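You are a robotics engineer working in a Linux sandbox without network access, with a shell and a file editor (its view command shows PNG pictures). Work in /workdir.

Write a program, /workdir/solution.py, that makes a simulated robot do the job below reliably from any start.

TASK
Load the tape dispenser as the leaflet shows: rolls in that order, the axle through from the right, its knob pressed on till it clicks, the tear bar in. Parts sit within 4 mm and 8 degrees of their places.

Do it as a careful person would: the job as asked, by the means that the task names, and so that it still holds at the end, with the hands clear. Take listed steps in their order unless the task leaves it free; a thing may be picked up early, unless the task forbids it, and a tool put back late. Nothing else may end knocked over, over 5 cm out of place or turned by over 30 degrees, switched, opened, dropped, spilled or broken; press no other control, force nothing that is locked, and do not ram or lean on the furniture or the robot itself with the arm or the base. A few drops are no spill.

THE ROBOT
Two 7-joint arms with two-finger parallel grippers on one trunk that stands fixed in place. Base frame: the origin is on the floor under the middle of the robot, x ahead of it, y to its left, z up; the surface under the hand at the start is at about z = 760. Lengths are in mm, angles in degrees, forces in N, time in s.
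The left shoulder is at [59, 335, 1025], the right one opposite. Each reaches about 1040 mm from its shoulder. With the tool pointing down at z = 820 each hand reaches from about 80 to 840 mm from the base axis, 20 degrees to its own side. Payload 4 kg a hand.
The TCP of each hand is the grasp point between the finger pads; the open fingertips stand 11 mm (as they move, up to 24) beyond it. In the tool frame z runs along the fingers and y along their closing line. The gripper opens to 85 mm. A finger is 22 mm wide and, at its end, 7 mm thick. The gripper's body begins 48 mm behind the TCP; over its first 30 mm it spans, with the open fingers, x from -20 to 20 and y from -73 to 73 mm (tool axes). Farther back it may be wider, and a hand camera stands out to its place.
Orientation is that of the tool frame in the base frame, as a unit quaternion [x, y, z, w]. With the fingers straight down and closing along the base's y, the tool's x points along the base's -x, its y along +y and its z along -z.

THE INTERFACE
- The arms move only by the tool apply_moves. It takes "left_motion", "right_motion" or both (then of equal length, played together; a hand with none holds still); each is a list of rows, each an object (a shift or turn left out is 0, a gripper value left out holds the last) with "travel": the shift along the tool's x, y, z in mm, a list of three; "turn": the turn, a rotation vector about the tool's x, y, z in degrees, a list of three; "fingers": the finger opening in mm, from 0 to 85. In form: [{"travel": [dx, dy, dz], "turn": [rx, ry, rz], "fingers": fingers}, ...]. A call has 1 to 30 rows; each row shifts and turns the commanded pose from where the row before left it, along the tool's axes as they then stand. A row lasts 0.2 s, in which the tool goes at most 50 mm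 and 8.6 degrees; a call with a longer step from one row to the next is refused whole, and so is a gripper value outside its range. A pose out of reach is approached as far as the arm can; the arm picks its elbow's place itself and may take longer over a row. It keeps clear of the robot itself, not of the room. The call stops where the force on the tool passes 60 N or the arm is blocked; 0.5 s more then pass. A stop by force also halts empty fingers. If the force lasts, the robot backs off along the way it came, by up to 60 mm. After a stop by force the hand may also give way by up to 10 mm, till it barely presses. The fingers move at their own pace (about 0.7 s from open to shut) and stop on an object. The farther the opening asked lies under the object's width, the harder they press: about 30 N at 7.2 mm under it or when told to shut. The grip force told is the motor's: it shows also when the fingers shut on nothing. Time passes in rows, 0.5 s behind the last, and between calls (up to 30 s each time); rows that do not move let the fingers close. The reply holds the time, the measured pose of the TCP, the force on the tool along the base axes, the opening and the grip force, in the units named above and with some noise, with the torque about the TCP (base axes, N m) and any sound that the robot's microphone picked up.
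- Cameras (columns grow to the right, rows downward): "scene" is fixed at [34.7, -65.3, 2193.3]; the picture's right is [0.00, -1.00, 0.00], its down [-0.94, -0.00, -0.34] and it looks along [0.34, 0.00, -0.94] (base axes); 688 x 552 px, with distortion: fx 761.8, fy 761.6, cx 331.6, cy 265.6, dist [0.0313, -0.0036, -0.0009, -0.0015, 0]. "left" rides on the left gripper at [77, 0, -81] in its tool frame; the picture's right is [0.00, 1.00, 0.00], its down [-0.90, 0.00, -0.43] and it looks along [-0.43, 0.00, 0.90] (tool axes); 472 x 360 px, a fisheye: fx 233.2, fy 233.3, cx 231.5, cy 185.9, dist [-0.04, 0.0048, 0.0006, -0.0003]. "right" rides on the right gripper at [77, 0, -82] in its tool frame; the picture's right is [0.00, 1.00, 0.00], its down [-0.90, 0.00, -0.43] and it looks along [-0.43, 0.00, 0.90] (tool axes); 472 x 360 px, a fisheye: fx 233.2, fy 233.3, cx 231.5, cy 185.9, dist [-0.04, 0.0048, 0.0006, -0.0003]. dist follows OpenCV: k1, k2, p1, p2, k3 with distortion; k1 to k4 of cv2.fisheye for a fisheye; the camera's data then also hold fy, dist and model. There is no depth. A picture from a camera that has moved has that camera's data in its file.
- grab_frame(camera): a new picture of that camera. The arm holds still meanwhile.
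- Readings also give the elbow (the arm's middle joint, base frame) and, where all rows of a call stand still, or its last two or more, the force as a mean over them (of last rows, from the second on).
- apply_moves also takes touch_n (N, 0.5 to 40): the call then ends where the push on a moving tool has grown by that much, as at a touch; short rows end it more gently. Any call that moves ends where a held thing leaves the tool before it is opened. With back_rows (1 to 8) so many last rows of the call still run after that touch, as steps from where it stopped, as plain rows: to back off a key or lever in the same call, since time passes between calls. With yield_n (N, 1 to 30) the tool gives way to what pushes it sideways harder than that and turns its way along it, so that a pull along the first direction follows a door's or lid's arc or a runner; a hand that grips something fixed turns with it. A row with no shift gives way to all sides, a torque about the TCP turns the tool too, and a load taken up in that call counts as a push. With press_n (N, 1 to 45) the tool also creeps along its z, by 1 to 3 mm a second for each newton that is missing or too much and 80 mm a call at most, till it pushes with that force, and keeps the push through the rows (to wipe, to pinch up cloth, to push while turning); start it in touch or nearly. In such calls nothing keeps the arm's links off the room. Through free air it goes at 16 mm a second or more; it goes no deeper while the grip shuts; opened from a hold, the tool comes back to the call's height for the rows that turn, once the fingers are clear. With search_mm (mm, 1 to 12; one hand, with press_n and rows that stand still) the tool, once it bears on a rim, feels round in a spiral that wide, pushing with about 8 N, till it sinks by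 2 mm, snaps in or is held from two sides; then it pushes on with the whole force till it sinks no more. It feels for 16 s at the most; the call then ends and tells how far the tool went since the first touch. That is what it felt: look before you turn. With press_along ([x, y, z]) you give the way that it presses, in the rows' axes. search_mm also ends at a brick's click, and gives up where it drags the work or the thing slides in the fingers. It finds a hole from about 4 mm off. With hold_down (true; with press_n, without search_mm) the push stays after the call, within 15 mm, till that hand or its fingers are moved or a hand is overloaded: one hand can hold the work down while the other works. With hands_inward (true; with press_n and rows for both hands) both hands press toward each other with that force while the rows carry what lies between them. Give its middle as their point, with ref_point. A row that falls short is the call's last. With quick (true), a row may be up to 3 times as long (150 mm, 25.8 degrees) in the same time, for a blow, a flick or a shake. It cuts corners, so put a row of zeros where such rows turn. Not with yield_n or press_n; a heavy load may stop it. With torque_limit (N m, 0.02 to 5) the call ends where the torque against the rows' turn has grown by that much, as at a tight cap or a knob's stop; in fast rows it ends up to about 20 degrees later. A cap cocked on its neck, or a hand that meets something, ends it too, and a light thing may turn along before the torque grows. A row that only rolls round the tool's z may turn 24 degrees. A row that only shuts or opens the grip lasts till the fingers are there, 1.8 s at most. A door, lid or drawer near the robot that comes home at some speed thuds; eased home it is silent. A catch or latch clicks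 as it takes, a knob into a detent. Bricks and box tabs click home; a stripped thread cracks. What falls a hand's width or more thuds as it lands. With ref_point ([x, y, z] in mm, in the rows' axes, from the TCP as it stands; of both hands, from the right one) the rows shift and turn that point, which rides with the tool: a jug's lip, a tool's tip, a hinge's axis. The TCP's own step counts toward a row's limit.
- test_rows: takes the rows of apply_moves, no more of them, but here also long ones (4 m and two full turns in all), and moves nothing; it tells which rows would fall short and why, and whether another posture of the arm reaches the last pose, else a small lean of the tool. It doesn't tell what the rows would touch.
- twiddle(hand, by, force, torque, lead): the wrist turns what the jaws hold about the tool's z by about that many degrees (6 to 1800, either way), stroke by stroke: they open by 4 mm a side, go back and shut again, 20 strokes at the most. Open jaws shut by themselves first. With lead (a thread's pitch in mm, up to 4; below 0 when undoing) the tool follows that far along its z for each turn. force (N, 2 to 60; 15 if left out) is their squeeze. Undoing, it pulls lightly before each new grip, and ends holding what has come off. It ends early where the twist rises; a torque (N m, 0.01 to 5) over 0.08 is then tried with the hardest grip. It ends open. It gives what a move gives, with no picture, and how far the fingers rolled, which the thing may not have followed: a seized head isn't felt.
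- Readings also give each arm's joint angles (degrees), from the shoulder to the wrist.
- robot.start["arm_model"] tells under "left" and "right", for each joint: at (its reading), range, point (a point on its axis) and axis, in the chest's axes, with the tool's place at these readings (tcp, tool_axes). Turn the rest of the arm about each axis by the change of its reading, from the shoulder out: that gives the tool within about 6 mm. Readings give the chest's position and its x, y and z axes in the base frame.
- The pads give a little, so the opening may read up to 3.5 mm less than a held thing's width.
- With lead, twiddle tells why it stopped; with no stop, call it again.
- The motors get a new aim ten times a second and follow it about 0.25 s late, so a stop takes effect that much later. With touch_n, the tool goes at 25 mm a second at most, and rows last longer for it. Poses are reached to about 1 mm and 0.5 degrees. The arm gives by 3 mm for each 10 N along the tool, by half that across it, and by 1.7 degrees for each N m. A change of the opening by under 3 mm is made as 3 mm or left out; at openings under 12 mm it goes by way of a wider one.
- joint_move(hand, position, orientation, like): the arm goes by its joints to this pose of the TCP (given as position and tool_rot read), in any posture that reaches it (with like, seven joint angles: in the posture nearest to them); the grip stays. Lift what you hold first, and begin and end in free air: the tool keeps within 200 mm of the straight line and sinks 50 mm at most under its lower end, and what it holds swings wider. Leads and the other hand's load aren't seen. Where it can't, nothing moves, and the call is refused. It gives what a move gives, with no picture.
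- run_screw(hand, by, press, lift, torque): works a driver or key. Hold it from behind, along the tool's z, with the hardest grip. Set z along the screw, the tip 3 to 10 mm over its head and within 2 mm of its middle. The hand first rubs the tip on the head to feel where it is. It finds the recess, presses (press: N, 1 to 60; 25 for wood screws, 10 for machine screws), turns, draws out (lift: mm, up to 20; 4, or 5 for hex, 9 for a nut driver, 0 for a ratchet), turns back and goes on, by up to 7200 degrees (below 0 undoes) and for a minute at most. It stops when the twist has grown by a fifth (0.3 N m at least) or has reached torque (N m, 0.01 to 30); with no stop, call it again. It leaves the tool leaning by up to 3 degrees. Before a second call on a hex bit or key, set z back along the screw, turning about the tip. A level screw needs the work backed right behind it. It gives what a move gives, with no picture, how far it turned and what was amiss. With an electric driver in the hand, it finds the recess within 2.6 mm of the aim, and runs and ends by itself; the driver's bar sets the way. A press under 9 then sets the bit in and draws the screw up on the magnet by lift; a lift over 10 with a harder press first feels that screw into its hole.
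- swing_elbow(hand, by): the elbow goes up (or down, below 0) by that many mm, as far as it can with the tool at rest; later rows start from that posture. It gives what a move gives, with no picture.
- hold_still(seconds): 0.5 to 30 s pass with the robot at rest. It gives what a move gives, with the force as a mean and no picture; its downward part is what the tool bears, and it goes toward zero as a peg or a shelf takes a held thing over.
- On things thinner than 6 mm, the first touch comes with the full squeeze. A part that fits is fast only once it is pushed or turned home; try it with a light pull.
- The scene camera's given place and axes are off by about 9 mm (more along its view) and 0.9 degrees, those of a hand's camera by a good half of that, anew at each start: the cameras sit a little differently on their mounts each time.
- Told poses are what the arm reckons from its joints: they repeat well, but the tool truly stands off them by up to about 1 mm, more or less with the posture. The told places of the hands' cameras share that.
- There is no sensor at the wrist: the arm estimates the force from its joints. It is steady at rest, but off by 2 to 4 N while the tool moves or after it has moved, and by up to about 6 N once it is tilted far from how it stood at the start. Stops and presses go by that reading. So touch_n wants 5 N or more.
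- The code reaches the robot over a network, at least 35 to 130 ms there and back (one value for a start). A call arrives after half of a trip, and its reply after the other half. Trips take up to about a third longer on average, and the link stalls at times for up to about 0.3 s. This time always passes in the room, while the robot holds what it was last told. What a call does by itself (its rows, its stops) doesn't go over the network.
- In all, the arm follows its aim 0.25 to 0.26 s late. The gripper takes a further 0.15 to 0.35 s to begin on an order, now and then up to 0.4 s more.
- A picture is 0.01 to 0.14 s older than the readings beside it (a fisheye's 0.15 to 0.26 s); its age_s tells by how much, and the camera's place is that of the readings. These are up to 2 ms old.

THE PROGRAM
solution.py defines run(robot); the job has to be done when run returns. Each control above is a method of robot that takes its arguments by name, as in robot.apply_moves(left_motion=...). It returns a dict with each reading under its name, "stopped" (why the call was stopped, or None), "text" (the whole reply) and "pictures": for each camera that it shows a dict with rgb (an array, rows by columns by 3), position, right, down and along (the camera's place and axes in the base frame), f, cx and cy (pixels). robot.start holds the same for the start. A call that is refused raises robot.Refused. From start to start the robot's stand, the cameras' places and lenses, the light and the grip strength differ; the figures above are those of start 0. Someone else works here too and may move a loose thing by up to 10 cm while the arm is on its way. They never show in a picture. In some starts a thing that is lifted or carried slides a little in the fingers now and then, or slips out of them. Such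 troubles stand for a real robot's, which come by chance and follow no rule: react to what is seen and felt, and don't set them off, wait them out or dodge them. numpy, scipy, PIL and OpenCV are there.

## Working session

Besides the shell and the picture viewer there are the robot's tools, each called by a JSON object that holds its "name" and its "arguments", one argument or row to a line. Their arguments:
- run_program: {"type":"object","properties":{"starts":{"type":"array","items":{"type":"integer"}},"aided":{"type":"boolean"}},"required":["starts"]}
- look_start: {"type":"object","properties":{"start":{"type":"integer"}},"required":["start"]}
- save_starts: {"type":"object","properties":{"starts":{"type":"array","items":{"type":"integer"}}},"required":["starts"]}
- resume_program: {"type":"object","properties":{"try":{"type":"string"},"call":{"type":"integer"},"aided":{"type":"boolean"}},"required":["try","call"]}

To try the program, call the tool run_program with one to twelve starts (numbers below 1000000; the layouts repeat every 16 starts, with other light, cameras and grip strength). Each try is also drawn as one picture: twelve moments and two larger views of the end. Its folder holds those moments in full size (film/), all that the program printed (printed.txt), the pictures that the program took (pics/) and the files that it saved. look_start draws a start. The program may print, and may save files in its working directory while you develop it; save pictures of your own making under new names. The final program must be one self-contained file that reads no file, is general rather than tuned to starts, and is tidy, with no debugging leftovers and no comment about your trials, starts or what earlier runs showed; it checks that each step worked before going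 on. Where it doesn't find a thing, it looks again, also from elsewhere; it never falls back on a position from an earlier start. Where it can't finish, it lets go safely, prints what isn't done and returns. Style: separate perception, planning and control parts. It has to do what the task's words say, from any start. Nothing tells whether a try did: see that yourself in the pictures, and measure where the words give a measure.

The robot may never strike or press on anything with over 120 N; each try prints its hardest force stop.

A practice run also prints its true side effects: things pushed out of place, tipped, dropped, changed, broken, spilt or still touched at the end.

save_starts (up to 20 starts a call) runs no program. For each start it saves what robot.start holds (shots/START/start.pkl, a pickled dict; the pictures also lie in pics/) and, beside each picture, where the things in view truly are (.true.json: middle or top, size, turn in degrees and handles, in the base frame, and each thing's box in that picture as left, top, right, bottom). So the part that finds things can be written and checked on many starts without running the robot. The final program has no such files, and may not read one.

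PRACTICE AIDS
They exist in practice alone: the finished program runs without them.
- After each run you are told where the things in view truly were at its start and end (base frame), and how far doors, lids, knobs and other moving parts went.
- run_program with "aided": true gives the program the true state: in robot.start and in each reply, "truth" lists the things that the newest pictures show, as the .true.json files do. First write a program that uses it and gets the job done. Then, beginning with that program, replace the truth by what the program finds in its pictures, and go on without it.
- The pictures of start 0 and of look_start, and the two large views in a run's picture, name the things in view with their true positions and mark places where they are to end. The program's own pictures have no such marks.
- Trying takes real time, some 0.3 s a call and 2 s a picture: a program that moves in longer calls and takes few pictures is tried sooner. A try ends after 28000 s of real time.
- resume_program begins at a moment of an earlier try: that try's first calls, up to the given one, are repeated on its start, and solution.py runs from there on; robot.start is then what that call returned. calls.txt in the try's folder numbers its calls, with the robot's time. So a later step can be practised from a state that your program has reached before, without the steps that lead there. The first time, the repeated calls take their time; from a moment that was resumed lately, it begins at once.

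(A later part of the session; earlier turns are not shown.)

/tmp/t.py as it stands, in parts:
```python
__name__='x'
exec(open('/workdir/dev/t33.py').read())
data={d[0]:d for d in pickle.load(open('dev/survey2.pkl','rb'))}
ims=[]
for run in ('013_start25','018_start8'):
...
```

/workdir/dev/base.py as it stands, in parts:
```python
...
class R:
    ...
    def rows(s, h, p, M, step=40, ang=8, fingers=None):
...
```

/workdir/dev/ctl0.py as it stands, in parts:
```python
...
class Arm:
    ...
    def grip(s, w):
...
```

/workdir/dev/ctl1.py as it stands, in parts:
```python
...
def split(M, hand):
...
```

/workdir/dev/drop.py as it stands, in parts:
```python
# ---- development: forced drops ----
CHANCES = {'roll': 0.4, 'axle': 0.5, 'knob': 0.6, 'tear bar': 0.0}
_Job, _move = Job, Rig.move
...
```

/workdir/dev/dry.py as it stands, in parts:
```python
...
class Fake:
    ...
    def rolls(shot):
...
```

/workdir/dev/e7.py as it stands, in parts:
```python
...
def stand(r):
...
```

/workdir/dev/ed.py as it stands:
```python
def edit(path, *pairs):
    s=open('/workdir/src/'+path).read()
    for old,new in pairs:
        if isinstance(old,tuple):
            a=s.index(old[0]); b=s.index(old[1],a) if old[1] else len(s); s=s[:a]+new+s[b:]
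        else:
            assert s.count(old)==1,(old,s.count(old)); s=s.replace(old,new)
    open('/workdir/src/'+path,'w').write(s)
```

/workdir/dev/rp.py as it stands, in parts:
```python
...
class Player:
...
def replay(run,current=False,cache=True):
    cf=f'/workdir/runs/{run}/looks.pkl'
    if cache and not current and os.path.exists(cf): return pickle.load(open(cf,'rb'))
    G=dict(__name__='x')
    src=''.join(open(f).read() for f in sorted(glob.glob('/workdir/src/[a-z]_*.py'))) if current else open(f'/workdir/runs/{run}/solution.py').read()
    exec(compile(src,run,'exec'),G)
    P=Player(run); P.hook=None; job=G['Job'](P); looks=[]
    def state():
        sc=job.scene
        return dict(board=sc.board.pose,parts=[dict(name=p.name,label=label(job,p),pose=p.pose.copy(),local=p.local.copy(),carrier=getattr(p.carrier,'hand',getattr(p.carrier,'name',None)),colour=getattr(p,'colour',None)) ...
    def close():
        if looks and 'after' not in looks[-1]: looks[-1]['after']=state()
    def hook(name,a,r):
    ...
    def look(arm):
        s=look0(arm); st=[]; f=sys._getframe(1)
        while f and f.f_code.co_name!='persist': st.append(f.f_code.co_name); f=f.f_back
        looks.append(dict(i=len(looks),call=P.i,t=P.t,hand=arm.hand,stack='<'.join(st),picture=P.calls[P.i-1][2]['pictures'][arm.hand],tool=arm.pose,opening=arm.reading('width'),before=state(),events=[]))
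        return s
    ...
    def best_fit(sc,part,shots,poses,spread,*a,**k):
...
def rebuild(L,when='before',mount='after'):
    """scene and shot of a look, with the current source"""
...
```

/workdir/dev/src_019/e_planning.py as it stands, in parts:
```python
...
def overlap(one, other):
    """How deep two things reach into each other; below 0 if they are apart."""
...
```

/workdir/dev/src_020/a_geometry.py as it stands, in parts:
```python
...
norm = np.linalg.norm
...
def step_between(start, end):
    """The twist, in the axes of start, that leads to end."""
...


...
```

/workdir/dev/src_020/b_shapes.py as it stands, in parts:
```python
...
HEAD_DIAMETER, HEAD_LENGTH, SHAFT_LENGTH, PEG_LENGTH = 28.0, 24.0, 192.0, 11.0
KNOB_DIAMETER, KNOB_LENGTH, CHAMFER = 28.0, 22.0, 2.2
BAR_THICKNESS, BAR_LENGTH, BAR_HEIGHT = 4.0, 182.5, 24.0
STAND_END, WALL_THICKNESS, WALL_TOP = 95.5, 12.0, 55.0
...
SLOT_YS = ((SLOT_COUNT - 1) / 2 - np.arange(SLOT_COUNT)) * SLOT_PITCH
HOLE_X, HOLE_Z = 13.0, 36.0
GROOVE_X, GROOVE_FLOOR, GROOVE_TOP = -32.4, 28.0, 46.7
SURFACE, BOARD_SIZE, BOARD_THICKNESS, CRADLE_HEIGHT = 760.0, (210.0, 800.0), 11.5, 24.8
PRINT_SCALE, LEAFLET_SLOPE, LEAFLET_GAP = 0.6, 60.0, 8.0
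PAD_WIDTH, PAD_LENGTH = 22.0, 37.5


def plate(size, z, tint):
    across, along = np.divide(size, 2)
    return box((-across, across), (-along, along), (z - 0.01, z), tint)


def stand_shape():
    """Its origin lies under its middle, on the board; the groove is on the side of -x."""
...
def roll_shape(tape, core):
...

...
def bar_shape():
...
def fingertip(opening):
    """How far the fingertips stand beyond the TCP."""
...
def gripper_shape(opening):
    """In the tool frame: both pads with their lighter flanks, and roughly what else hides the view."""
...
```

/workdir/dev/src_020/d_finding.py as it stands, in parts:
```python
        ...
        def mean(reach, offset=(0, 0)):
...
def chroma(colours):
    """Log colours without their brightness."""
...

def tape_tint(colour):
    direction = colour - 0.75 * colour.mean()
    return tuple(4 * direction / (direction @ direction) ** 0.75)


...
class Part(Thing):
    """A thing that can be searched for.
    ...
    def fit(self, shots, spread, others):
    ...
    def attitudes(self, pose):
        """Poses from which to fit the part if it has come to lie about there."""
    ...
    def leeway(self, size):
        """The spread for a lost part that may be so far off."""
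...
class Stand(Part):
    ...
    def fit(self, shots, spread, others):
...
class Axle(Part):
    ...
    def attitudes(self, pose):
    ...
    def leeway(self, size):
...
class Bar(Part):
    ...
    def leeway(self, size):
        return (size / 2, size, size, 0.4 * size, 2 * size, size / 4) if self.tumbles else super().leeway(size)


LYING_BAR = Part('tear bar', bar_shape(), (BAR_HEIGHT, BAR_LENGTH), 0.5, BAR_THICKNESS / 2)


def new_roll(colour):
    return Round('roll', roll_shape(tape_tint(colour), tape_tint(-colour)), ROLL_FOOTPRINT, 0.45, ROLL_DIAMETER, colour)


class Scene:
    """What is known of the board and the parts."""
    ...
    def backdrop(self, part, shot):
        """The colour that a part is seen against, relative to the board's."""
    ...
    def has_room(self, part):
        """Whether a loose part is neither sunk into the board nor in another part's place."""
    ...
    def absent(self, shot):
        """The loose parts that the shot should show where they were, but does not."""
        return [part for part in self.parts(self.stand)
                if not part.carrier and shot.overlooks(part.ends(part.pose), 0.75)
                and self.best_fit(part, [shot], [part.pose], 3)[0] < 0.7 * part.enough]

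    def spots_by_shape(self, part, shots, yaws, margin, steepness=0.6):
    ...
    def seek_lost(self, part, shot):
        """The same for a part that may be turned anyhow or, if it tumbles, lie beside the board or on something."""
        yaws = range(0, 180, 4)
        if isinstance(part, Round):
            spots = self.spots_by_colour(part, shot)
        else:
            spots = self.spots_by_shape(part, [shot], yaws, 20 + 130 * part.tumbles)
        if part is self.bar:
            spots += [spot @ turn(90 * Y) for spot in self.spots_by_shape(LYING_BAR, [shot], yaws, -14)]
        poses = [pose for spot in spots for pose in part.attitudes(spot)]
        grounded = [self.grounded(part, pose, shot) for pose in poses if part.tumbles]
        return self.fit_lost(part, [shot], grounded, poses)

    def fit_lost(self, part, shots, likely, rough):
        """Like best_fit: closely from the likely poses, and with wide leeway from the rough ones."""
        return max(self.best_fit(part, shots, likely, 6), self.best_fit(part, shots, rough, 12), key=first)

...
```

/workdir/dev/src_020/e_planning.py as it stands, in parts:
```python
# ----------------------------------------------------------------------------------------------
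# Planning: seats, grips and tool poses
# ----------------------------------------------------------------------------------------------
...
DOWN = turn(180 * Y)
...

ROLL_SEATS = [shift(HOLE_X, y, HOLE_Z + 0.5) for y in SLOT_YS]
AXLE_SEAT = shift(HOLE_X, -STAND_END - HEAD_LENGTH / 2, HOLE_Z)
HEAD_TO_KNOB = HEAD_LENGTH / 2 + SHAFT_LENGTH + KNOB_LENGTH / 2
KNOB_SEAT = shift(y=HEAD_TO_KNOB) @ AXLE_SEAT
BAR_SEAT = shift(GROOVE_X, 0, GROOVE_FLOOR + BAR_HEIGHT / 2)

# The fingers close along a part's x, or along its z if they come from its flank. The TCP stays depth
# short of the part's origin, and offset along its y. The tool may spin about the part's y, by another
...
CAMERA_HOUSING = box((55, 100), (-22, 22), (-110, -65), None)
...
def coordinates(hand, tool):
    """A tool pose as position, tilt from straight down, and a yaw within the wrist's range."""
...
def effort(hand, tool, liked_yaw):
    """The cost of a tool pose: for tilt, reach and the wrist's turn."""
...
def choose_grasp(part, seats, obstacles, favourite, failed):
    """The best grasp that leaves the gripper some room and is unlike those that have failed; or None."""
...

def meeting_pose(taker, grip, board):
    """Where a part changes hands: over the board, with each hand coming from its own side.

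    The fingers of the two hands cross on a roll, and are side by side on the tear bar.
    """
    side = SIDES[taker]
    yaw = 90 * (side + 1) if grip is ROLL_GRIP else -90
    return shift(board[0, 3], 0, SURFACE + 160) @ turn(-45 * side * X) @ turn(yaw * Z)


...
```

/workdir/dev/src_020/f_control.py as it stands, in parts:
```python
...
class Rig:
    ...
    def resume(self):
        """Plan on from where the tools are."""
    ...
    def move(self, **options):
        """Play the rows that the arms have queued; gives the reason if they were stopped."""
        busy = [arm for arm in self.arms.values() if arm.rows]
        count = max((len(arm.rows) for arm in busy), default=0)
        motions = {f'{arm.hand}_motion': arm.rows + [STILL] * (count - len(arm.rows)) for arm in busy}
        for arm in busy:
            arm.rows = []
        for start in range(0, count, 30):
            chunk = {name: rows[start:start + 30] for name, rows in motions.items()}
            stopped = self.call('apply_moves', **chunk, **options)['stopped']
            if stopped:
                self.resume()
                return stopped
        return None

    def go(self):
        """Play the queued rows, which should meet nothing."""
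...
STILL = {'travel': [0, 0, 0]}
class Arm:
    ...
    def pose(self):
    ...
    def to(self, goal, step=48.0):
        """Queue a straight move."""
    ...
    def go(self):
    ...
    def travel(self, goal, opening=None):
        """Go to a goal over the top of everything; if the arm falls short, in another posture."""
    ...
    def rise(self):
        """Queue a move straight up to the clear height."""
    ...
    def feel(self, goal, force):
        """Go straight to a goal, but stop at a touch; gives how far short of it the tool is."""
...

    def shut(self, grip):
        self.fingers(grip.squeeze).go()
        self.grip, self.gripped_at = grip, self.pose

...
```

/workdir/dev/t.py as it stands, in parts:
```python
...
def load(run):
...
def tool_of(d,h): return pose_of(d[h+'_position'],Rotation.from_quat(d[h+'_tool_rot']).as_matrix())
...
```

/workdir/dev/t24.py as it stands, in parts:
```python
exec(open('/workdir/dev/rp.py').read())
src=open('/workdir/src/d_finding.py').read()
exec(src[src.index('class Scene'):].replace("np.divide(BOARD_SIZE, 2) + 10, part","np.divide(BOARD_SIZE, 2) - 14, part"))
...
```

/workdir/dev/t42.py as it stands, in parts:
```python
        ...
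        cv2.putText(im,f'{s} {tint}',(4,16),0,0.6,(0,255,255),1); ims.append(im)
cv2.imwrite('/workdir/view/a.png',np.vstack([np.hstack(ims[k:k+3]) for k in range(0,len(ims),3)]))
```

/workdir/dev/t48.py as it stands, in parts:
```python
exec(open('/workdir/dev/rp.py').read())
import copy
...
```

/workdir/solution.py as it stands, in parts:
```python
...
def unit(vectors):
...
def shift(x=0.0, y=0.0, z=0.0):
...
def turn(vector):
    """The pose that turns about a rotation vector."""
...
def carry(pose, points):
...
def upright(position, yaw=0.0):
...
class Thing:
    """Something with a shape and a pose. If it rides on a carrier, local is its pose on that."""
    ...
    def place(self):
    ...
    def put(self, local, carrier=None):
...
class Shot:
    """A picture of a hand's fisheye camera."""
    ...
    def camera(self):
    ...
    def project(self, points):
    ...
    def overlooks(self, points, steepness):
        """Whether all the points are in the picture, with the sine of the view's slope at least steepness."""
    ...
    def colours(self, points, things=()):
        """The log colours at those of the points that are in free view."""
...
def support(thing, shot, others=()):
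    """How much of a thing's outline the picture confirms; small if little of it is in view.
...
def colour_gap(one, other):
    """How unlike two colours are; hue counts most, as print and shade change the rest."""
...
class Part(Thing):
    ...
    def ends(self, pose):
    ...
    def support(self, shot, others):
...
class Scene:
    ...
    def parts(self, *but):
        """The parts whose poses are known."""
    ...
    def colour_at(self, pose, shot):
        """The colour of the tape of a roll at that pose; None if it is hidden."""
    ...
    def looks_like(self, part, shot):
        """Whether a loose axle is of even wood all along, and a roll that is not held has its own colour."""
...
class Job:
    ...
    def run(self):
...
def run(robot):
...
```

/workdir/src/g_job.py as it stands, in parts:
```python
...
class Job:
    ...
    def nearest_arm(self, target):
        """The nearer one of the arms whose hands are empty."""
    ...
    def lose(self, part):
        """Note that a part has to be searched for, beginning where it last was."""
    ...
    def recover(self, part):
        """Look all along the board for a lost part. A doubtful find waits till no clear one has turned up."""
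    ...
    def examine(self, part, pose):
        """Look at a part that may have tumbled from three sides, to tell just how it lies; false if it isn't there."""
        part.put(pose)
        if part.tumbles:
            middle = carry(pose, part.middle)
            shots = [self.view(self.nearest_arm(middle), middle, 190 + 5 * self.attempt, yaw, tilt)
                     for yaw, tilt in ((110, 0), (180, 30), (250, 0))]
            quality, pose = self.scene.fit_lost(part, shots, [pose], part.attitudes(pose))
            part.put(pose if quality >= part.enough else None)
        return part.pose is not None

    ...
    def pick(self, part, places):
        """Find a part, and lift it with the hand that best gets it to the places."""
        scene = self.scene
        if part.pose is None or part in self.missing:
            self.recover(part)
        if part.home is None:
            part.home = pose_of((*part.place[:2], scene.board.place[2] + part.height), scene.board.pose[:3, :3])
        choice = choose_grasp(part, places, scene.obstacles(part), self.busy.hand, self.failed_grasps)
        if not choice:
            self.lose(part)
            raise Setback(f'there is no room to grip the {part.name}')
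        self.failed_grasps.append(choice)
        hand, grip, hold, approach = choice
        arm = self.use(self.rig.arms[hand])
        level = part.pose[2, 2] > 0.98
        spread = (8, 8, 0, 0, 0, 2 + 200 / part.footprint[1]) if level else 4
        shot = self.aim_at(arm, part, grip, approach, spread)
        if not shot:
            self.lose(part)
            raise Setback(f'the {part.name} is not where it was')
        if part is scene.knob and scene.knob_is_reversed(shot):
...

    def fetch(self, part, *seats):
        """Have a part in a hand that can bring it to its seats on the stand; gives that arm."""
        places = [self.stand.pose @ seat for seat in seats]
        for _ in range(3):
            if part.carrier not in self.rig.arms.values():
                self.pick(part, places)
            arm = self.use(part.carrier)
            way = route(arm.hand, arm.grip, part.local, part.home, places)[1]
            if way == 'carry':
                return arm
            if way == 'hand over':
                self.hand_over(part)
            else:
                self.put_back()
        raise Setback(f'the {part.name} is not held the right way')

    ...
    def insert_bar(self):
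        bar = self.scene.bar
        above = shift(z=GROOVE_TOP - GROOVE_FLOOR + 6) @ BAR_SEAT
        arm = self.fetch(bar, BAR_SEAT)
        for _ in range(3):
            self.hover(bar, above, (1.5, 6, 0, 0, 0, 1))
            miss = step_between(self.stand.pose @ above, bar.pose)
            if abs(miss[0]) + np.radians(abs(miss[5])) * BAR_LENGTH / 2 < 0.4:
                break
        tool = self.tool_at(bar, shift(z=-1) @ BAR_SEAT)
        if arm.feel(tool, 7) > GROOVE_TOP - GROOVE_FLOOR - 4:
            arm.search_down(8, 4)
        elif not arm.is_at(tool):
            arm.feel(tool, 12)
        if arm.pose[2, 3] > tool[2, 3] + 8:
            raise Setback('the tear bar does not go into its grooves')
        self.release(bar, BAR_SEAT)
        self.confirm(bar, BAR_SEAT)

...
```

```bash
cd /workdir && cat > dev/t50.py <<'E'
exec(open('/workdir/dev/rp.py').read())
P=Player('021_start5'); 
G=dict(__name__='x'); exec(open('/workdir/runs/021_start5/solution.py').read(),G)
P.calls=P.calls[:75]; P.hook=None; job=G['Job'](P); sc=job.scene
shots=[]
l0=G['Arm'].look
def look(a):
    s=l0(a); shots.append((s,P.calls[P.i-1][2]['pictures'][a.hand]['rgb'])); return s
G['Arm'].look=look
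try: job.run()
except End: pass
r=sc.rolls[-1]; r.put(r.home); ims=[]
for i,(s,rgb) in enumerate(shots):
    if s.overlooks(r.ends(r.pose),0.6):
        q=sc.best_fit(r,[s],[r.home],3)[0]; c=sc.colour_at(r.pose,s)
        print(i,'%.2f %.2f'%(q,r.support(s,sc.parts(r))),sc.looks_like(r,s),None if c is None else (c.round(2),[round(float(colour_gap(c,o.colour)),2) for o in sc.rolls]),unit(s.camera[:3,3]-r.place).round(2))
        u,v=s.project(r.place[None])[0].astype(int); im=np.pad(rgb,((50,50),(50,50),(0,0)))[v:v+100,u:u+100]; ims.append(cv2.resize(im,None,fx=3,fy=3))
cv2.imwrite('view/a.png',np.hstack(ims[:6])[...,::-1])
E
timeout 500 python3 dev/t50.py
```

```text
the tear bar: DROPPED at row 2
0 0.40 0.27 True (array([ 0.26, -0.03,  0.37], dtype=float32), [0.73, 0.84, 1.08, 1.53, 0.92, 1.48, 1.7, 0.39, 0.17]) [-0.54  0.15  0.83]
6 0.43 0.41 True (array([-0.13, -0.49, -0.12], dtype=float32), [0.71, 0.76, 1.01, 1.51, 1.03, 1.57, 1.76, 0.28, 0.01]) [-0.39 -0.16  0.91]
7 0.52 0.39 True (array([-0.11, -0.36,  0.01], dtype=float32), [0.66, 0.81, 1.04, 1.48, 0.94, 1.47, 1.67, 0.37, 0.12]) [-0.32 -0.57  0.76]
12 0.00 0.00 False None [ 0.01 -0.39  0.92]
19 0.00 0.24 True (array([ 0.14, -0.18,  0.21], dtype=float32), [0.72, 0.81, 1.05, 1.52, 0.96, 1.52, 1.72, 0.34, 0.11]) [-0.49  0.    0.87]
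20 0.00 0.30 True (array([-0.11, -0.49, -0.11], dtype=float32), [0.72, 0.76, 1.01, 1.52, 1.04, 1.58, 1.76, 0.28, 0.01]) [-0.39 -0.16  0.91]
21 0.56 0.41 True (array([-0.07, -0.34,  0.04], dtype=float32), [0.67, 0.8, 1.04, 1.48, 0.95, 1.48, 1.68, 0.36, 0.11]) [-0.32 -0.57  0.76]
26 0.45 0.41 True (array([-0.01, -0.36,  0.03], dtype=float32), [0.71, 0.79, 1.04, 1.52, 0.99, 1.54, 1.74, 0.31, 0.06]) [ 0.13 -0.18  0.98]
27 0.46 0.35 True (array([-0.08, -0.43, -0.05], dtype=float32), [0.71, 0.79, 1.04, 1.52, 1.0, 1.55, 1.75, 0.31, 0.05]) [ 0.1  -0.59  0.8 ]
```

View /workdir/view/a.png

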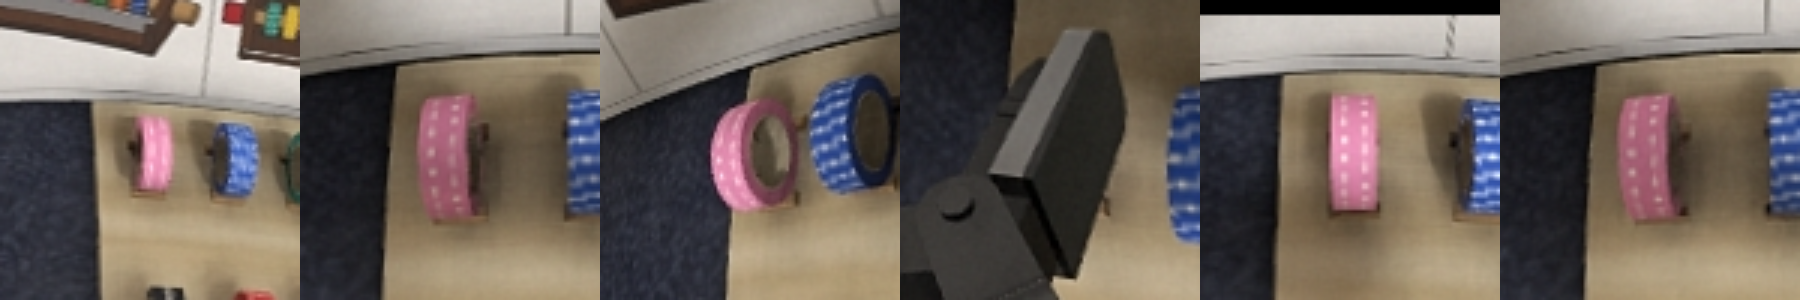

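```bash
cd /workdir && cat > dev/t51.py <<'E'
exec(open('/workdir/dev/rp.py').read())
import collections
NAMES={'black':(-1.26,-1.18,-.94),'orange':(.2,-.3,-.91),'yellow':(.2,.15,-.91),'green':(-1.16,-.43,-.92),'purple':(-.45,-.81,.26),'blue':(-1.05,-.64,.1),'teal':(-.98,0,.17),'red':(.04,-.77,-.54),'pink':(-.13,-.49,-.12)}
def old(colour):
    d=colour-0.75*colour.mean(); return tuple(4*d/(d@d)**0.75)
def new(colour):
    d=chroma(colour)+0.25*colour.mean()*(not -0.6<colour.mean()<0); return tuple(4*d/(d@d)**0.75)
def new2(colour):
    d=chroma(colour)+0.25*colour.mean()*(not -0.6<colour.mean()<0); return tuple(5*d/(d@d)**0.75)
res=collections.defaultdict(list)
for run in sys.argv[1:]:
    for L in replay(run):
        if 'aim_at<pick' in L['stack'] or 'look_at_held<hover<load' in L['stack'] or 'confirm<load' in L['stack']:
            sc,shot,by=rebuild(L,'after')
            for r in sc.rolls:
                if r.pose is None or not shot.overlooks(r.ends(r.pose),0.75) and not hasattr(r.carrier,'hand'): continue
                n=min(NAMES,key=lambda k:norm(np.array(NAMES[k])-r.colour)); kind='loose' if r.carrier is None else 'seat' if r.carrier is sc.stand else 'held'
                if kind=='loose' and sc.colour_at(r.pose,shot) is None: continue
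                row=[]
                for f in (old,new,new2):
                    tape_tint=f; r.shape=roll_shape(f(r.colour),f(-r.colour))
                    row.append(sc.best_fit(r,[shot],[r.pose],3)[0])
                res[kind,n].append(row)
for k in sorted(res):
    a=np.array(res[k]); print(k,len(a),'median',np.median(a,0).round(2),'p10',np.percentile(a,10,axis=0).round(2))
E
sed -n 60,120p dev/rp.py; (timeout 560 python3 dev/t51.py 020_start11 020_start29 > /tmp/a.txt 2>&1 & timeout 560 python3 dev/t51.py 020_start32 020_start33 > /tmp/b.txt 2>&1; wait); cat /tmp/a.txt; echo; cat /tmp/b.txt
```

```text
        out=[]
        for e in L['events']:
            if e[0]=='fit' and (cands or e[1]!='cand'): out.append(f"{e[1]} {e[2]:.2f} "+(str(np.round(e[4][np.abs(e[4])>1e-6],1).tolist()) if e[4] is not None and e[1]!='cand' else str(np.round(e[3][:3,3]).astype(int).tolist()) if e[3] is not None else ''))
            if e[0]=='say': out.append('"'+e[1][-60:]+'"')
            if e[0]=='call': out.append(f"#{e[1]} {list(e[3].values())[0] if e[3] else ''} {e[4]} {e[5] or ''}"+' '.join(f"{h[0]}:d{np.round(v[0]-v[3],1).tolist()} F{np.round(v[1]).astype(int).tolist()}" for h,v in e[6].items()))
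        print(L['i'],f"#{L['call']} {L['t']:.0f}s",L['hand'][0],L['stack'].replace('view<','').replace('load_roll','LR'),'|',' | '.join(out))
def rebuild(L,when='before',mount='after'):
    """scene and shot of a look, with the current source"""
    st=L[when]; sc=Scene(); sc.board.pose=st['board']; by={}
    if sc.board.pose is not None: sc.leaflet.pose=sc.board.pose@shift(113,253,-11.5)@turn(-60*Y)
    m=Thing('camera',[],L[mount]['mounts'][L['hand']].copy()); s=Shot(L['picture'],m,L['tool'],L['opening']); s.rgb=L['picture']['rgb']; s.tag=f"{L['i']} {L['stack']}"
    for p in st['parts']:
        if p['name']=='roll':
            t=new_roll(p['colour']); sc.rolls.append(t)
            if p['carrier']=='stand': t.shape[0].tint=tape_tint(t.colour-STAND_ON_BOARD)
        else: t={'stand':sc.stand,'axle':sc.axle,'knob':sc.knob,'tear bar':sc.bar}[p['name']]
        c=sc.stand if p['carrier']=='stand' else Thing('tool',[],p['pose']@inverse(p['local'])) if p['carrier'] else None
        t.put(p['local'].copy(),c); by[p['label']]=t
    return sc,s,by
def overlay(L,when='after',sc_=1.5,crop=None,only=None):
    sc,s,by=rebuild(L,when); return draw(s,[by[o] for o in only] if only else sc.parts(),sc.parts(),sc=sc_,crop=crop)
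('held', 'blue') 1 median [0.68 0.56 0.59] p10 [0.68 0.56 0.59]
('held', 'orange') 3 median [0.66 0.7  0.7 ] p10 [0.65 0.68 0.69]
('held', 'teal') 1 median [0.76 0.63 0.67] p10 [0.76 0.63 0.67]
('loose', 'black') 1 median [0.81 0.81 0.81] p10 [0.81 0.81 0.81]
('loose', 'blue') 4 median [0.8  0.74 0.76] p10 [0.75 0.71 0.74]
('loose', 'green') 6 median [0.77 0.77 0.8 ] p10 [0.55 0.55 0.57]
('loose', 'orange') 12 median [0.66 0.68 0.7 ] p10 [0.55 0.55 0.58]
('loose', 'pink') 1 median [0.57 0.61 0.66] p10 [0.57 0.61 0.66]
('loose', 'purple') 6 median [0.78 0.63 0.67] p10 [0.63 0.61 0.65]
('loose', 'red') 2 median [0.73 0.69 0.72] p10 [0.72 0.68 0.71]
('loose', 'teal') 2 median [0.78 0.7  0.73] p10 [0.76 0.69 0.72]
('seat', 'blue') 5 median [0.74 0.74 0.78] p10 [0.62 0.62 0.66]
('seat', 'green') 10 median [0.57 0.62 0.65] p10 [0. 0. 0.]
('seat', 'orange') 18 median [0.55 0.55 0.58] p10 [0. 0. 0.]
('seat', 'purple') 10 median [0.73 0.73 0.76] p10 [0. 0. 0.]
('seat', 'red') 13 median [0.58 0.58 0.61] p10 [0. 0. 0.]
('seat', 'teal') 14 median [0.63 0.63 0.68] p10 [0. 0. 0.]

('held', 'blue') 2 median [0.77 0.72 0.75] p10 [0.74 0.71 0.74]
('held', 'green') 1 median [0.73 0.73 0.75] p10 [0.73 0.73 0.75]
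('held', 'orange') 2 median [0.76 0.72 0.74] p10 [0.75 0.7  0.73]
('held', 'purple') 2 median [0.81 0.73 0.77] p10 [0.79 0.71 0.74]
('held', 'red') 1 median [0.79 0.75 0.77] p10 [0.79 0.75 0.77]
('held', 'yellow') 1 median [0.75 0.72 0.75] p10 [0.75 0.72 0.75]
('loose', 'black') 2 median [0.77 0.77 0.78] p10 [0.76 0.76 0.77]
('loose', 'blue') 6 median [0.79 0.79 0.82] p10 [0.74 0.78 0.81]
('loose', 'green') 7 median [0.72 0.72 0.76] p10 [0.6  0.6  0.63]
('loose', 'orange') 6 median [0.79 0.78 0.81] p10 [0.7  0.7  0.74]
('loose', 'purple') 5 median [0.81 0.72 0.75] p10 [0.53 0.58 0.62]
('loose', 'red') 2 median [0.81 0.8  0.83] p10 [0.8  0.8  0.83]
('loose', 'teal') 1 median [0.78 0.76 0.8 ] p10 [0.78 0.76 0.8 ]
('loose', 'yellow') 4 median [0.72 0.75 0.78] p10 [0.64 0.68 0.69]
('seat', 'blue') 8 median [0.72 0.72 0.75] p10 [0. 0. 0.]
('seat', 'green') 8 median [0.66 0.66 0.69] p10 [0. 0. 0.]
('seat', 'orange') 6 median [0.75 0.75 0.78] p10 [0.44 0.44 0.47]
('seat', 'purple') 9 median [0.75 0.75 0.77] p10 [0. 0. 0.]
('seat', 'red') 10 median [0.73 0.73 0.75] p10 [0. 0. 0.]
('seat', 'teal') 6 median [0.73 0.73 0.76] p10 [0. 0. 0.]
('seat', 'yellow') 10 median [0.77 0.77 0.78] p10 [0. 0. 0.]
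```

```bash
cd /workdir && python3 - <<'E'
exec(open('/workdir/dev/ed.py').read())
edit('d_finding.py',("""def tape_tint(colour):
    direction = colour - 0.75 * colour.mean()
""","""def tape_tint(colour):
    \"\"\"The tint for a colour that is relative to its backdrop. Pale tape is told from shadows by its hue alone.\"\"\"
    direction = chroma(colour) + 0.25 * min(colour @ colour, 1) ** 2 * colour.mean()
"""))
s=open('dev/t50.py').read()
s=s.replace("r=sc.rolls[-1];","exec(open('/workdir/src/d_finding.py').read(),G2:=dict(G)); G['tape_tint']=G2['tape_tint']\nr=sc.rolls[-1]; r.shape=G['new_roll'](r.colour).shape;")
s=s.replace("        print(i,","        h=r.pose; r.fit([s],r.leeway(3),sc.parts(r)); print(step_between(h,r.pose).round(1),round(r.support(s,sc.parts(r)),2),sc.has_room(r),sc.looks_like(r,s)); r.pose=h\n        print(i,")
open('dev/t50.py','w').write(s)
E
timeout 500 python3 dev/t50.py | cut -c1-70
```

```text
the tear bar: DROPPED at row 2
[-0.1 -0.8 -0.4 -3.6  0.  -1.5] 0.71 True True
0 0.71 0.64 True (array([ 0.26, -0.03,  0.37], dtype=float32), [0.73, 
[-0.4 -0.  -1.9  0.4  0.  -0.6] 0.69 True True
6 0.69 0.56 True (array([-0.13, -0.49, -0.12], dtype=float32), [0.71, 
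[-1.2 -0.2 -0.2 -5.   0.  -2.3] 0.7 True True
7 0.70 0.57 True (array([-0.11, -0.36,  0.01], dtype=float32), [0.66, 
[-0.  0.  0.  0.  0. -0.] 0.0 True False
12 0.00 0.00 False None [ 0.01 -0.39  0.92]
[-0.5 -0.6 -0.1 -1.  -0.  -0.7] 0.59 True True
19 0.59 0.59 True (array([ 0.14, -0.18,  0.21], dtype=float32), [0.72,
[-1.6 -0.5 -1.  -0.7 -0.   0.3] 0.63 True True
20 0.63 0.42 True (array([-0.11, -0.49, -0.11], dtype=float32), [0.72,
[-1.7  0.3  0.1 -4.9  0.  -2.2] 0.7 True True
21 0.70 0.51 True (array([-0.07, -0.34,  0.04], dtype=float32), [0.67,
[-0.4 -0.3 -1.4 -0.2  0.  -0.4] 0.66 True True
26 0.66 0.60 True (array([-0.01, -0.36,  0.03], dtype=float32), [0.71,
[-1.1 -0.4 -0.  -5.6 -0.  -0.1] 0.69 True True
27 0.69 0.55 True (array([-0.08, -0.43, -0.05], dtype=float32), [0.71,
```

```bash
cd /workdir && cat > dev/t52.py <<'E'
import pickle,sys,cv2,numpy as np
ims=[]
for run,idx in (('021_start0',(0,1,2)),('021_start2',(0,1,2)),('021_start3',(0,1,2))):
    st,calls=pickle.load(open(f'/workdir/runs/{run}/rec.pkl','rb'))
    k=next(i for i,c in enumerate(calls) if any(r.get('fingers')==70 for m in c[1].values() if isinstance(m,list) for r in m if isinstance(r,dict)))
    pics=[c[2]['pictures'][c[1]['camera']]['rgb'] for c in calls[k:] if c[0]=='grab_frame']
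    ims.append(np.hstack([pics[i] for i in idx])); print(run,k)
cv2.imwrite('/workdir/view/a.png',np.vstack(ims)[...,::-1])
E
python3 dev/t52.py
```

```text
021_start0 37
021_start2 38
021_start3 38
```

View /workdir/view/a.png

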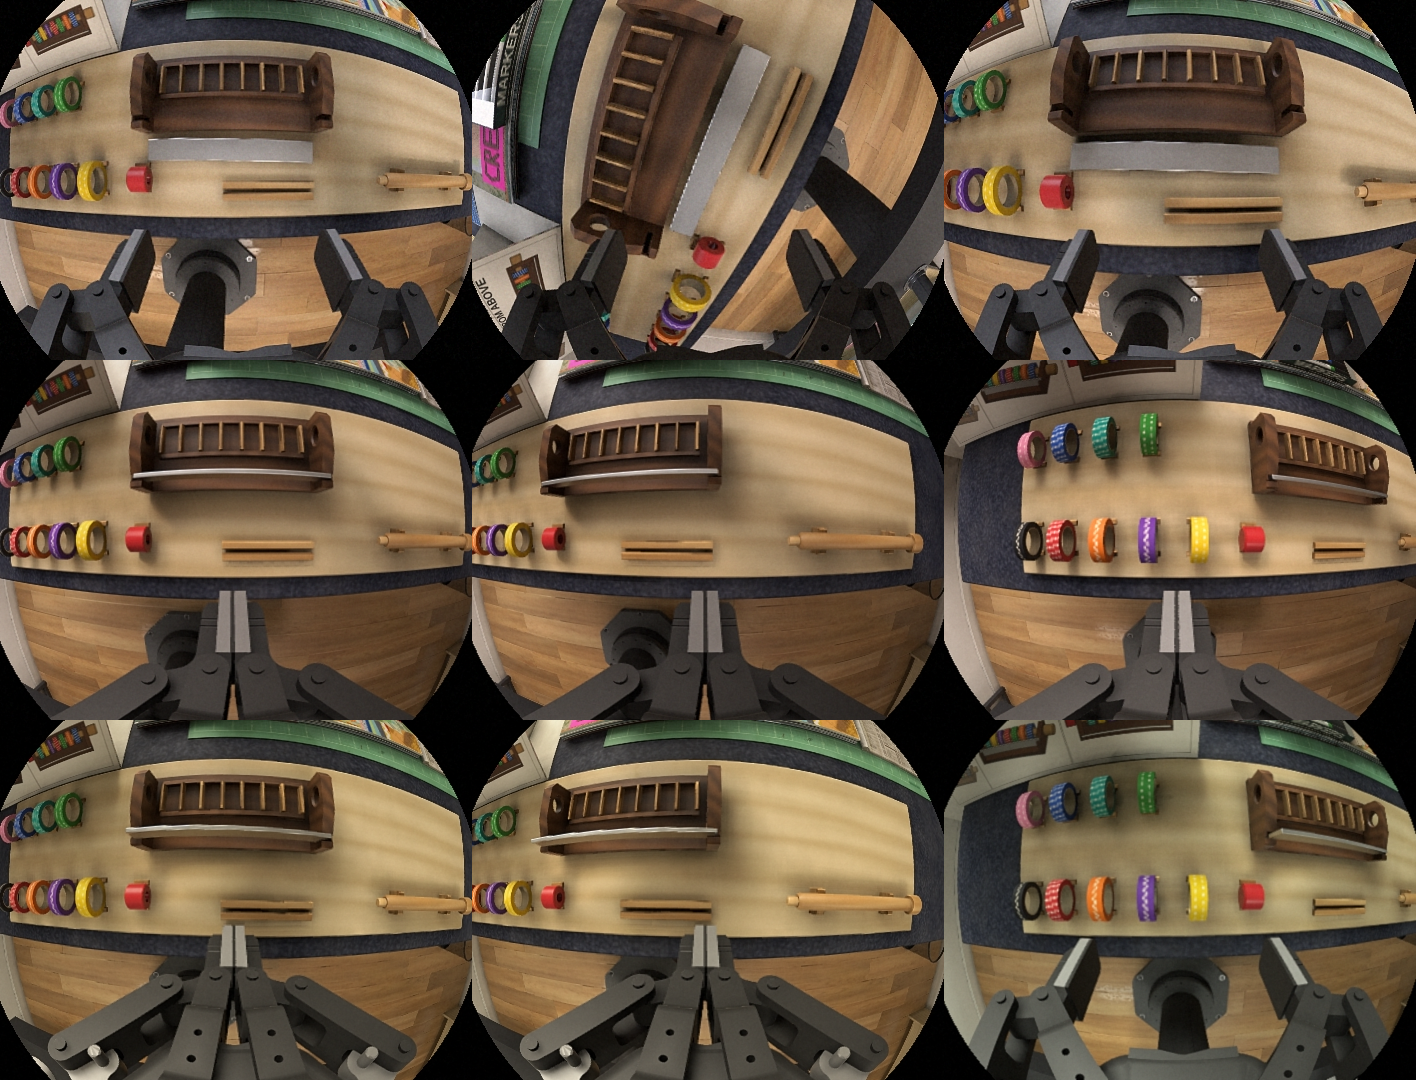

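```bash
cd /workdir && python3 - <<'E'
exec(open('/workdir/dev/ed.py').read())
edit('b_shapes.py',("""PAD_WIDTH, PAD_LENGTH = 22.0, 37.5
""","""PAD_WIDTH, PAD_LENGTH = 22.0, 37.5

# The seats of the parts, in the stand's frame.
ROLL_SEATS = [shift(HOLE_X, y, HOLE_Z + 0.5) for y in SLOT_YS]
AXLE_SEAT = shift(HOLE_X, -STAND_END - HEAD_LENGTH / 2, HOLE_Z)
HEAD_TO_KNOB = HEAD_LENGTH / 2 + SHAFT_LENGTH + KNOB_LENGTH / 2
KNOB_SEAT = shift(y=HEAD_TO_KNOB) @ AXLE_SEAT
BAR_SEAT = shift(GROOVE_X, 0, GROOVE_FLOOR + BAR_HEIGHT / 2)
"""),("""GROOVE_X, GROOVE_FLOOR, GROOVE_TOP = -32.4, 28.0, 46.7
""","""GROOVE_X, GROOVE_FLOOR, GROOVE_TOP = -32.4, 28.0, 46.7
GROOVE_DEPTH = GROOVE_TOP - GROOVE_FLOOR
"""))
edit('e_planning.py',("""ROLL_SEATS = [shift(HOLE_X, y, HOLE_Z + 0.5) for y in SLOT_YS]
AXLE_SEAT = shift(HOLE_X, -STAND_END - HEAD_LENGTH / 2, HOLE_Z)
HEAD_TO_KNOB = HEAD_LENGTH / 2 + SHAFT_LENGTH + KNOB_LENGTH / 2
KNOB_SEAT = shift(y=HEAD_TO_KNOB) @ AXLE_SEAT
BAR_SEAT = shift(GROOVE_X, 0, GROOVE_FLOOR + BAR_HEIGHT / 2)

""",""),("# Planning: seats, grips and tool poses","# Planning: grips and tool poses"),
("""def meeting_pose(""","""def choose_drag(part, obstacles):
    \"\"\"The level shift that gives a part most room, without driving it into anything on the way.\"\"\"
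    def depth(offset):
        moved = Thing(part.name, part.shape, shift(*offset) @ part.pose)
        return max(overlap(moved, obstacle) for obstacle in obstacles)

    at_first, options = depth(np.zeros(3)), [(np.inf, np.zeros(3))]
    for angle in range(0, 360, 45):
        for offset in np.outer(range(8, 60, 8), carry(turn(angle * Z), X)):
            there = depth(offset)
            if there > at_first + 1:
                break
            options.append((max(there, -25) + 0.1 * norm(offset), offset))
    return min(options, key=first)[1]


def pressing_pose(hand, part, obstacles):
    \"\"\"The tool pose with the shut fingertips on a part's top that is best clear of the obstacles.\"\"\"
    points = carry(part.pose, part.shape[0].points)
    top = points[points[:, 2] > points[:, 2].max() - 3].mean(0)
    tools = [upright(top, yaw) @ DOWN @ shift(z=-fingertip(0)) for yaw in range(90, 271, 30)]
    shape = gripper_shape(0) + [CAMERA_HOUSING]

    def cost(tool):
        depth = max(overlap(Thing('gripper', shape, tool), obstacle) for obstacle in obstacles)
        return effort(hand, tool, 180) + 20 * max(depth + 4, 0)

    return min(tools, key=cost)


def meeting_pose("""))
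edit('d_finding.py',("""LYING_BAR = Part('tear bar', bar_shape(), (BAR_HEIGHT, BAR_LENGTH), 0.5, BAR_THICKNESS / 2)
""","""LYING_BAR = Part('tear bar', bar_shape(), (BAR_HEIGHT, BAR_LENGTH), 0.5, BAR_THICKNESS / 2)

# A tear bar that falls on the stand has both ends in the grooves, or one, or lies across the walls.
BAR_RESTS = [BAR_SEAT, *(shift(z=GROOVE_DEPTH / 2) @ BAR_SEAT @ turn(pitch * X) for pitch in (-6, 6)),
             shift(GROOVE_X, 0, GROOVE_TOP + 3) @ turn(85 * Y), shift(-20, 0, GROOVE_TOP + 6) @ turn(70 * Y)]
"""),("""        poses = [pose for spot in spots for pose in part.attitudes(spot)]
        grounded = [self.grounded(part, pose, shot) for pose in poses if part.tumbles]
        return self.fit_lost(part, [shot], grounded, poses)
""","""        poses = [pose for spot in spots for pose in part.attitudes(spot)]
        if part is self.bar:
            likely = [pose for pose in self.stand.pose @ BAR_RESTS if shot.overlooks(part.ends(pose), 0.75)]
        else:
            likely = [self.grounded(part, pose, shot) for pose in poses if part.tumbles]
        return self.fit_lost(part, [shot], likely, poses)
"""),("""        return [part for part in self.parts(self.stand)
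                if not part.carrier and shot.overlooks(part.ends(part.pose), 0.75)
                and self.best_fit(part, [shot], [part.pose], 3)[0] < 0.7 * part.enough]
""","""        def in_view(part):
            points = carry(part.pose, part.shape[0].points)
            return shot.overlooks(part.ends(part.pose), 0.75) and len(shot.colours(points)) > 0.9 * len(points)

        return [part for part in self.parts(self.stand) if not part.carrier and in_view(part)
                and self.best_fit(part, [shot], [part.pose], 3)[0] < 0.7 * part.enough]
"""))
edit('g_job.py',("""        if part.pose is None or part in self.missing:
            self.recover(part)
        if part.home is None:""","""        lost = part.pose is None or part in self.missing
        if lost:
            self.recover(part)
        if part.home is None:"""),("""        if not choice:
            self.lose(part)
""","""        if not choice:
            if lost:
                self.drag(part)
            self.lose(part)
"""),("""    def fetch(self, part, *seats):""","""    def drag(self, part):
        \"\"\"Draw a part to where there is more room, with the shut fingertips on its top.\"\"\"
        arm, obstacles = self.nearest_arm(part.place), self.scene.obstacles(part)
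        offset = choose_drag(part, [obstacle for obstacle in obstacles if obstacle is not self.scene.table])
        tool = pressing_pose(arm.hand, part, obstacles)
        arm.travel(shift(z=15) @ tool, 0)
        if arm.feel(shift(z=-3) @ tool, 5) < 8:
            arm.wipe(offset, 7)
        arm.rise().go()

    def fetch(self, part, *seats):"""),
("shift(z=GROOVE_TOP - GROOVE_FLOOR + 6)","shift(z=GROOVE_DEPTH + 6)"),("> GROOVE_TOP - GROOVE_FLOOR - 4:","> GROOVE_DEPTH - 4:"))
edit('f_control.py',("""    def shut(self, grip):""","""    def wipe(self, offset, force):
        \"\"\"Shift the tool while it presses on what is under it.\"\"\"
        self.rows = [STILL] * 4
        self.to(shift(*offset) @ self.aim, 4).rows.append(STILL)
        self.rig.move(press_n=force)
        self.rig.resume()

    def shut(self, grip):"""))
E
./build.sh; cat > dev/t53.py <<'E'
exec(open('/workdir/dev/rp.py').read())
for run,n in [a.split(':') for a in sys.argv[1:]]:
    P=Player(run); G=dict(__name__='x'); exec(open(f'/workdir/runs/{run}/solution.py').read(),G)
    calls=P.calls; P.calls=calls[:int(n)]; P.hook=None; job=G['Job'](P)
    try: job.run()
    except End: pass
    old=job.scene; sc=Scene(); sc.board.pose=old.board.pose; sc.leaflet.pose=old.leaflet.pose
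    for k in ('stand','axle','knob'): getattr(sc,k).put(getattr(old,k).pose)
    for r in old.rolls: sc.rolls.append(new_roll(r.colour)); sc.rolls[-1].put(r.pose)
    sc.bar.home=old.bar.home; k=0
    for name,a,r in calls[int(n)-1:]:
        if name=='apply_moves': last=r
        if name=='grab_frame' and k<4:
            h=a['camera']; k+=1
            s=Shot(r['pictures'][h],Thing('c',[],job.rig.arms[h].mount.pose),tool_of(last,h),last[h+'_width'])
            sc.bar.put(None); t=time.time(); q,pose=sc.seek_lost(sc.bar,s)
            print(run,k,'%.2f'%q,None if pose is None else step_between(sc.stand.pose@BAR_SEAT,pose).round(1),'rests',[round(float(sc.best_fit(sc.bar,[s],[sc.stand.pose@p],6)[0]),2) for p in BAR_RESTS],'%.1fs'%(time.time()-t))
            if k==1 and pose is not None:
                sc.bar.put(pose); ob=sc.obstacles(sc.bar); t=time.time()
                g=choose_grasp(sc.bar,[sc.stand.pose@BAR_SEAT],ob,'left',[]); print('   grasp',g and (g.hand,g.grip.offset,g.grip.flank),'drag',choose_drag(sc.bar,[o for o in ob if o is not sc.table]).round(),coordinates('right',pressing_pose('right',sc.bar,ob)).round(),'%.1fs'%(time.time()-t))
E
(timeout 560 python3 dev/t53.py 021_start0:38 021_start2:39 > /tmp/a.txt 2>&1 & timeout 560 python3 dev/t53.py 021_start3:39 021_start4:39 > /tmp/b.txt 2>&1; wait); cat /tmp/a.txt /tmp/b.txt
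```

```text
1959 solution.py
the tear bar: DROPPED at row 4
021_start0 1 0.82 [-31.    1.3 -40.4   1.6  89.1  -0.6] rests [0.09, 0.09, 0.11, 0.02, 0.04] 4.9s
   grasp None drag [0. 8. 0.] [ 544. -108.  798.    0.    0.   -0.  180.] 0.7s
021_start0 2 0.84 [-31.5   2.  -41.6   2.4  90.   -0.2] rests [0.08, 0.08, 0.1, 0.07, 0.09] 3.6s
021_start0 3 0.75 [-30.1   1.7 -40.7   1.4 100.1  -0.8] rests [0.35, 0.31, 0.3, 0.08, 0.1] 4.5s
021_start0 4 0.82 [-31.5   1.9 -41.8   0.3  89.3  -1.8] rests [0.0, 0.07, 0.0, 0.04, 0.06] 3.7s
the tear bar: DROPPED at row 4
021_start2 1 0.90 [ 0.3 -1.   0.   0.   0.  -0.2] rests [0.9, 0.87, 0.86, 0.31, 0.19] 3.9s
   grasp ('right', 0, 0) drag [-40.   0.   0.] [ 675. -210.  848.    0.    0.   -0.  180.] 0.4s
021_start2 2 0.28 [-116.7   40.2  -28.     0.     0.    -0.4] rests [0.84, 0.79, 0.77, 0.28, 0.22] 3.4s
021_start2 3 0.27 [-117.9  317.2  -28.     0.     0.    -0.1] rests [0.89, 0.78, 0.85, 0.27, 0.32] 3.7s
021_start2 4 0.28 [-117.1  -80.4  -28.     0.     0.   179.8] rests [0.82, 0.65, 0.82, 0.27, 0.59] 3.6s
the tear bar: DROPPED at row 5
021_start3 1 0.87 [ 0.1 -0.4  9.3  6.  -0.   0.4] rests [0.85, 0.87, 0.87, 0.22, 0.22] 3.9s
   grasp ('right', 0, 0) drag [-40.   0.   0.] [574. -84. 865.   0.   0.  -0. 180.] 0.4s
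021_start3 2 0.23 [-102.3   83.3  -28.     0.     0.     0.1] rests [0.76, 0.73, 0.83, 0.23, 0.22] 3.9s
021_start3 3 0.29 [-118.6  362.5  -28.     0.     0.     0.6] rests [0.82, 0.76, 0.85, 0.27, 0.24] 4.0s
021_start3 4 0.23 [-101.3  -35.2  -28.     0.     0.     0.1] rests [0.84, 0.72, 0.83, 0.27, 0.53] 3.3s
021_start4 1 0.75 [ -26.6   -4.8  -39.6 -118.9   -0.4  133.7] rests [0.09, 0.09, 0.09, 0.02, 0.03] 4.3s
   grasp None drag [-11. -11.   0.] [639. -49. 800.   0.   0.  -0. 180.] 0.6s
021_start4 2 0.81 [ -28.3   -3.9  -38.4  124.3   -2.1 -129.3] rests [0.08, 0.08, 0.07, 0.06, 0.07] 3.1s
021_start4 3 0.37 [-25.6 -15.6 -28.    0.    0.  179.4] rests [0.34, 0.31, 0.31, 0.08, 0.07] 3.6s
021_start4 4 0.80 [ -28.2   -4.5  -38.8 -127.3   -1.   124.8] rests [0.06, 0.05, 0.07, 0.04, 0.03] 3.7s
```

```bash
cd /workdir && python3 - <<'E'
exec(open('/workdir/dev/ed.py').read())
edit('d_finding.py',("""# A tear bar that falls on the stand has both ends in the grooves, or one, or lies across the walls.
BAR_RESTS = [BAR_SEAT, *(shift(z=GROOVE_DEPTH / 2) @ BAR_SEAT @ turn(pitch * X) for pitch in (-6, 6)),
             shift(GROOVE_X, 0, GROOVE_TOP + 3) @ turn(85 * Y), shift(-20, 0, GROOVE_TOP + 6) @ turn(70 * Y)]
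""","""# A tear bar that falls on the stand is more or less in the grooves, or lies across the walls.
BAR_RESTS = [shift(z=5) @ BAR_SEAT, shift(GROOVE_X, 0, GROOVE_TOP + 3) @ turn(85 * Y),
             shift(-20, 0, GROOVE_TOP + 6) @ turn(70 * Y)]
"""),("if shot.overlooks(part.ends(pose), 0.75)]","if shot.overlooks(part.ends(pose), 0.6)]"),
("""        return (size / 2, size, size, 0.4 * size, 2 * size, size / 4) if self.tumbles else super().leeway(size)
""","""        return size / 2, size, size, 0.5 * size, 2 * size * self.tumbles, size / 4
"""))
edit('g_job.py',("""        \"\"\"Look at a part that may have tumbled from three sides, to tell just how it lies; false if it isn't there.\"\"\"
        part.put(pose)
        if part.tumbles:
""","""        \"\"\"Look at a part that may have fallen from three sides, to tell just how it lies; false if it isn't there.\"\"\"
        part.put(pose)
        if part is not self.stand:
"""))
s=open('dev/drop.py').read()
s=s.replace("CHANCES = {'roll': 0.4, 'axle': 0.5, 'knob': 0.6, 'tear bar': 0.0}","CHANCES = {'roll': 0.15, 'axle': 0.3, 'knob': 0.3, 'tear bar': 1.0}")
open('dev/drop.py','w').write(s)
E
./build.sh; (timeout 560 python3 dev/t53.py 021_start0:38 021_start2:39 > /tmp/a.txt 2>&1 & timeout 560 python3 dev/t53.py 021_start3:39 021_start4:39 > /tmp/b.txt 2>&1; wait); cat /tmp/a.txt /tmp/b.txt; ./build.sh && cat dev/drop.py dev/tail.py >> solution.py
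```

```text
1959 solution.py
the tear bar: DROPPED at row 4
021_start0 1 0.82 [-31.    1.3 -40.4   1.6  89.1  -0.6] rests [0.11, 0.02, 0.04] 4.0s
   grasp None drag [0. 8. 0.] [ 544. -108.  798.    0.    0.   -0.  180.] 0.7s
021_start0 2 0.84 [-31.5   2.  -41.6   2.4  89.9  -0.2] rests [0.09, 0.07, 0.08] 3.7s
021_start0 3 0.75 [-30.1   1.7 -40.7   1.4 100.   -0.8] rests [0.31, 0.09, 0.1] 4.1s
021_start0 4 0.82 [-31.5   1.9 -41.8   0.3  89.4  -1.8] rests [0.0, 0.04, 0.06] 4.3s
the tear bar: DROPPED at row 4
021_start2 1 0.91 [ 0.7  0.1 -1.4 -2.1 -0.  -0.7] rests [0.91, 0.31, 0.19] 3.8s
   grasp ('right', 0, 0) drag [-40. -40.   0.] [ 674. -260.  848.    0.    0.   -0.  180.] 0.4s
021_start2 2 0.83 [ 1.2 -0.5 -1.9 -0.3 -0.  -0.1] rests [0.83, 0.3, 0.25] 4.5s
021_start2 3 0.28 [-114.3  300.9  -17.    -1.9   -0.     0.5] rests [0.88, 0.27, 0.32] 4.0s
021_start2 4 0.29 [-115.   -81.4  -21.7   -0.2   -6.1  178.4] rests [0.83, 0.26, 0.55] 3.9s
the tear bar: DROPPED at row 5
021_start3 1 0.87 [ 0.6  0.8  7.5  4.3  0.  -0.1] rests [0.87, 0.23, 0.22] 3.5s
   grasp ('right', 0, 0) drag [-40.   0.   0.] [575. -87. 861.   0.   0.  -0. 180.] 0.4s
021_start3 2 0.84 [ 0.1  0.3 10.6  4.3 -0.   0. ] rests [0.84, 0.23, 0.27] 3.8s
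021_start3 3 0.24 [-103.6  -26.4  -34.1    0.1   -4.3  179.3] rests [0.84, 0.27, 0.24] 3.8s
021_start3 4 0.23 [-115.7 -351.   -26.6   -0.5   -7.8  178. ] rests [0.84, 0.27, 0.52] 3.3s
021_start4 1 0.75 [ -26.6   -4.8  -39.6 -118.8   -0.5  133.7] rests [0.09, 0.03, 0.04] 3.9s
   grasp None drag [-11. -11.   0.] [639. -45. 800.   0.   0.  -0. 180.] 0.6s
021_start4 2 0.81 [ -28.3   -3.9  -38.4  124.2   -2.1 -129.4] rests [0.08, 0.05, 0.07] 4.0s
021_start4 3 0.36 [-41.7   4.4 -30.1  -0.3   0.   -1.1] rests [0.3, 0.09, 0.07] 4.2s
021_start4 4 0.80 [ -28.2   -4.5  -38.8 -127.3   -1.   124.8] rests [0.06, 0.05, 0.03] 3.8s
1959 solution.py
```

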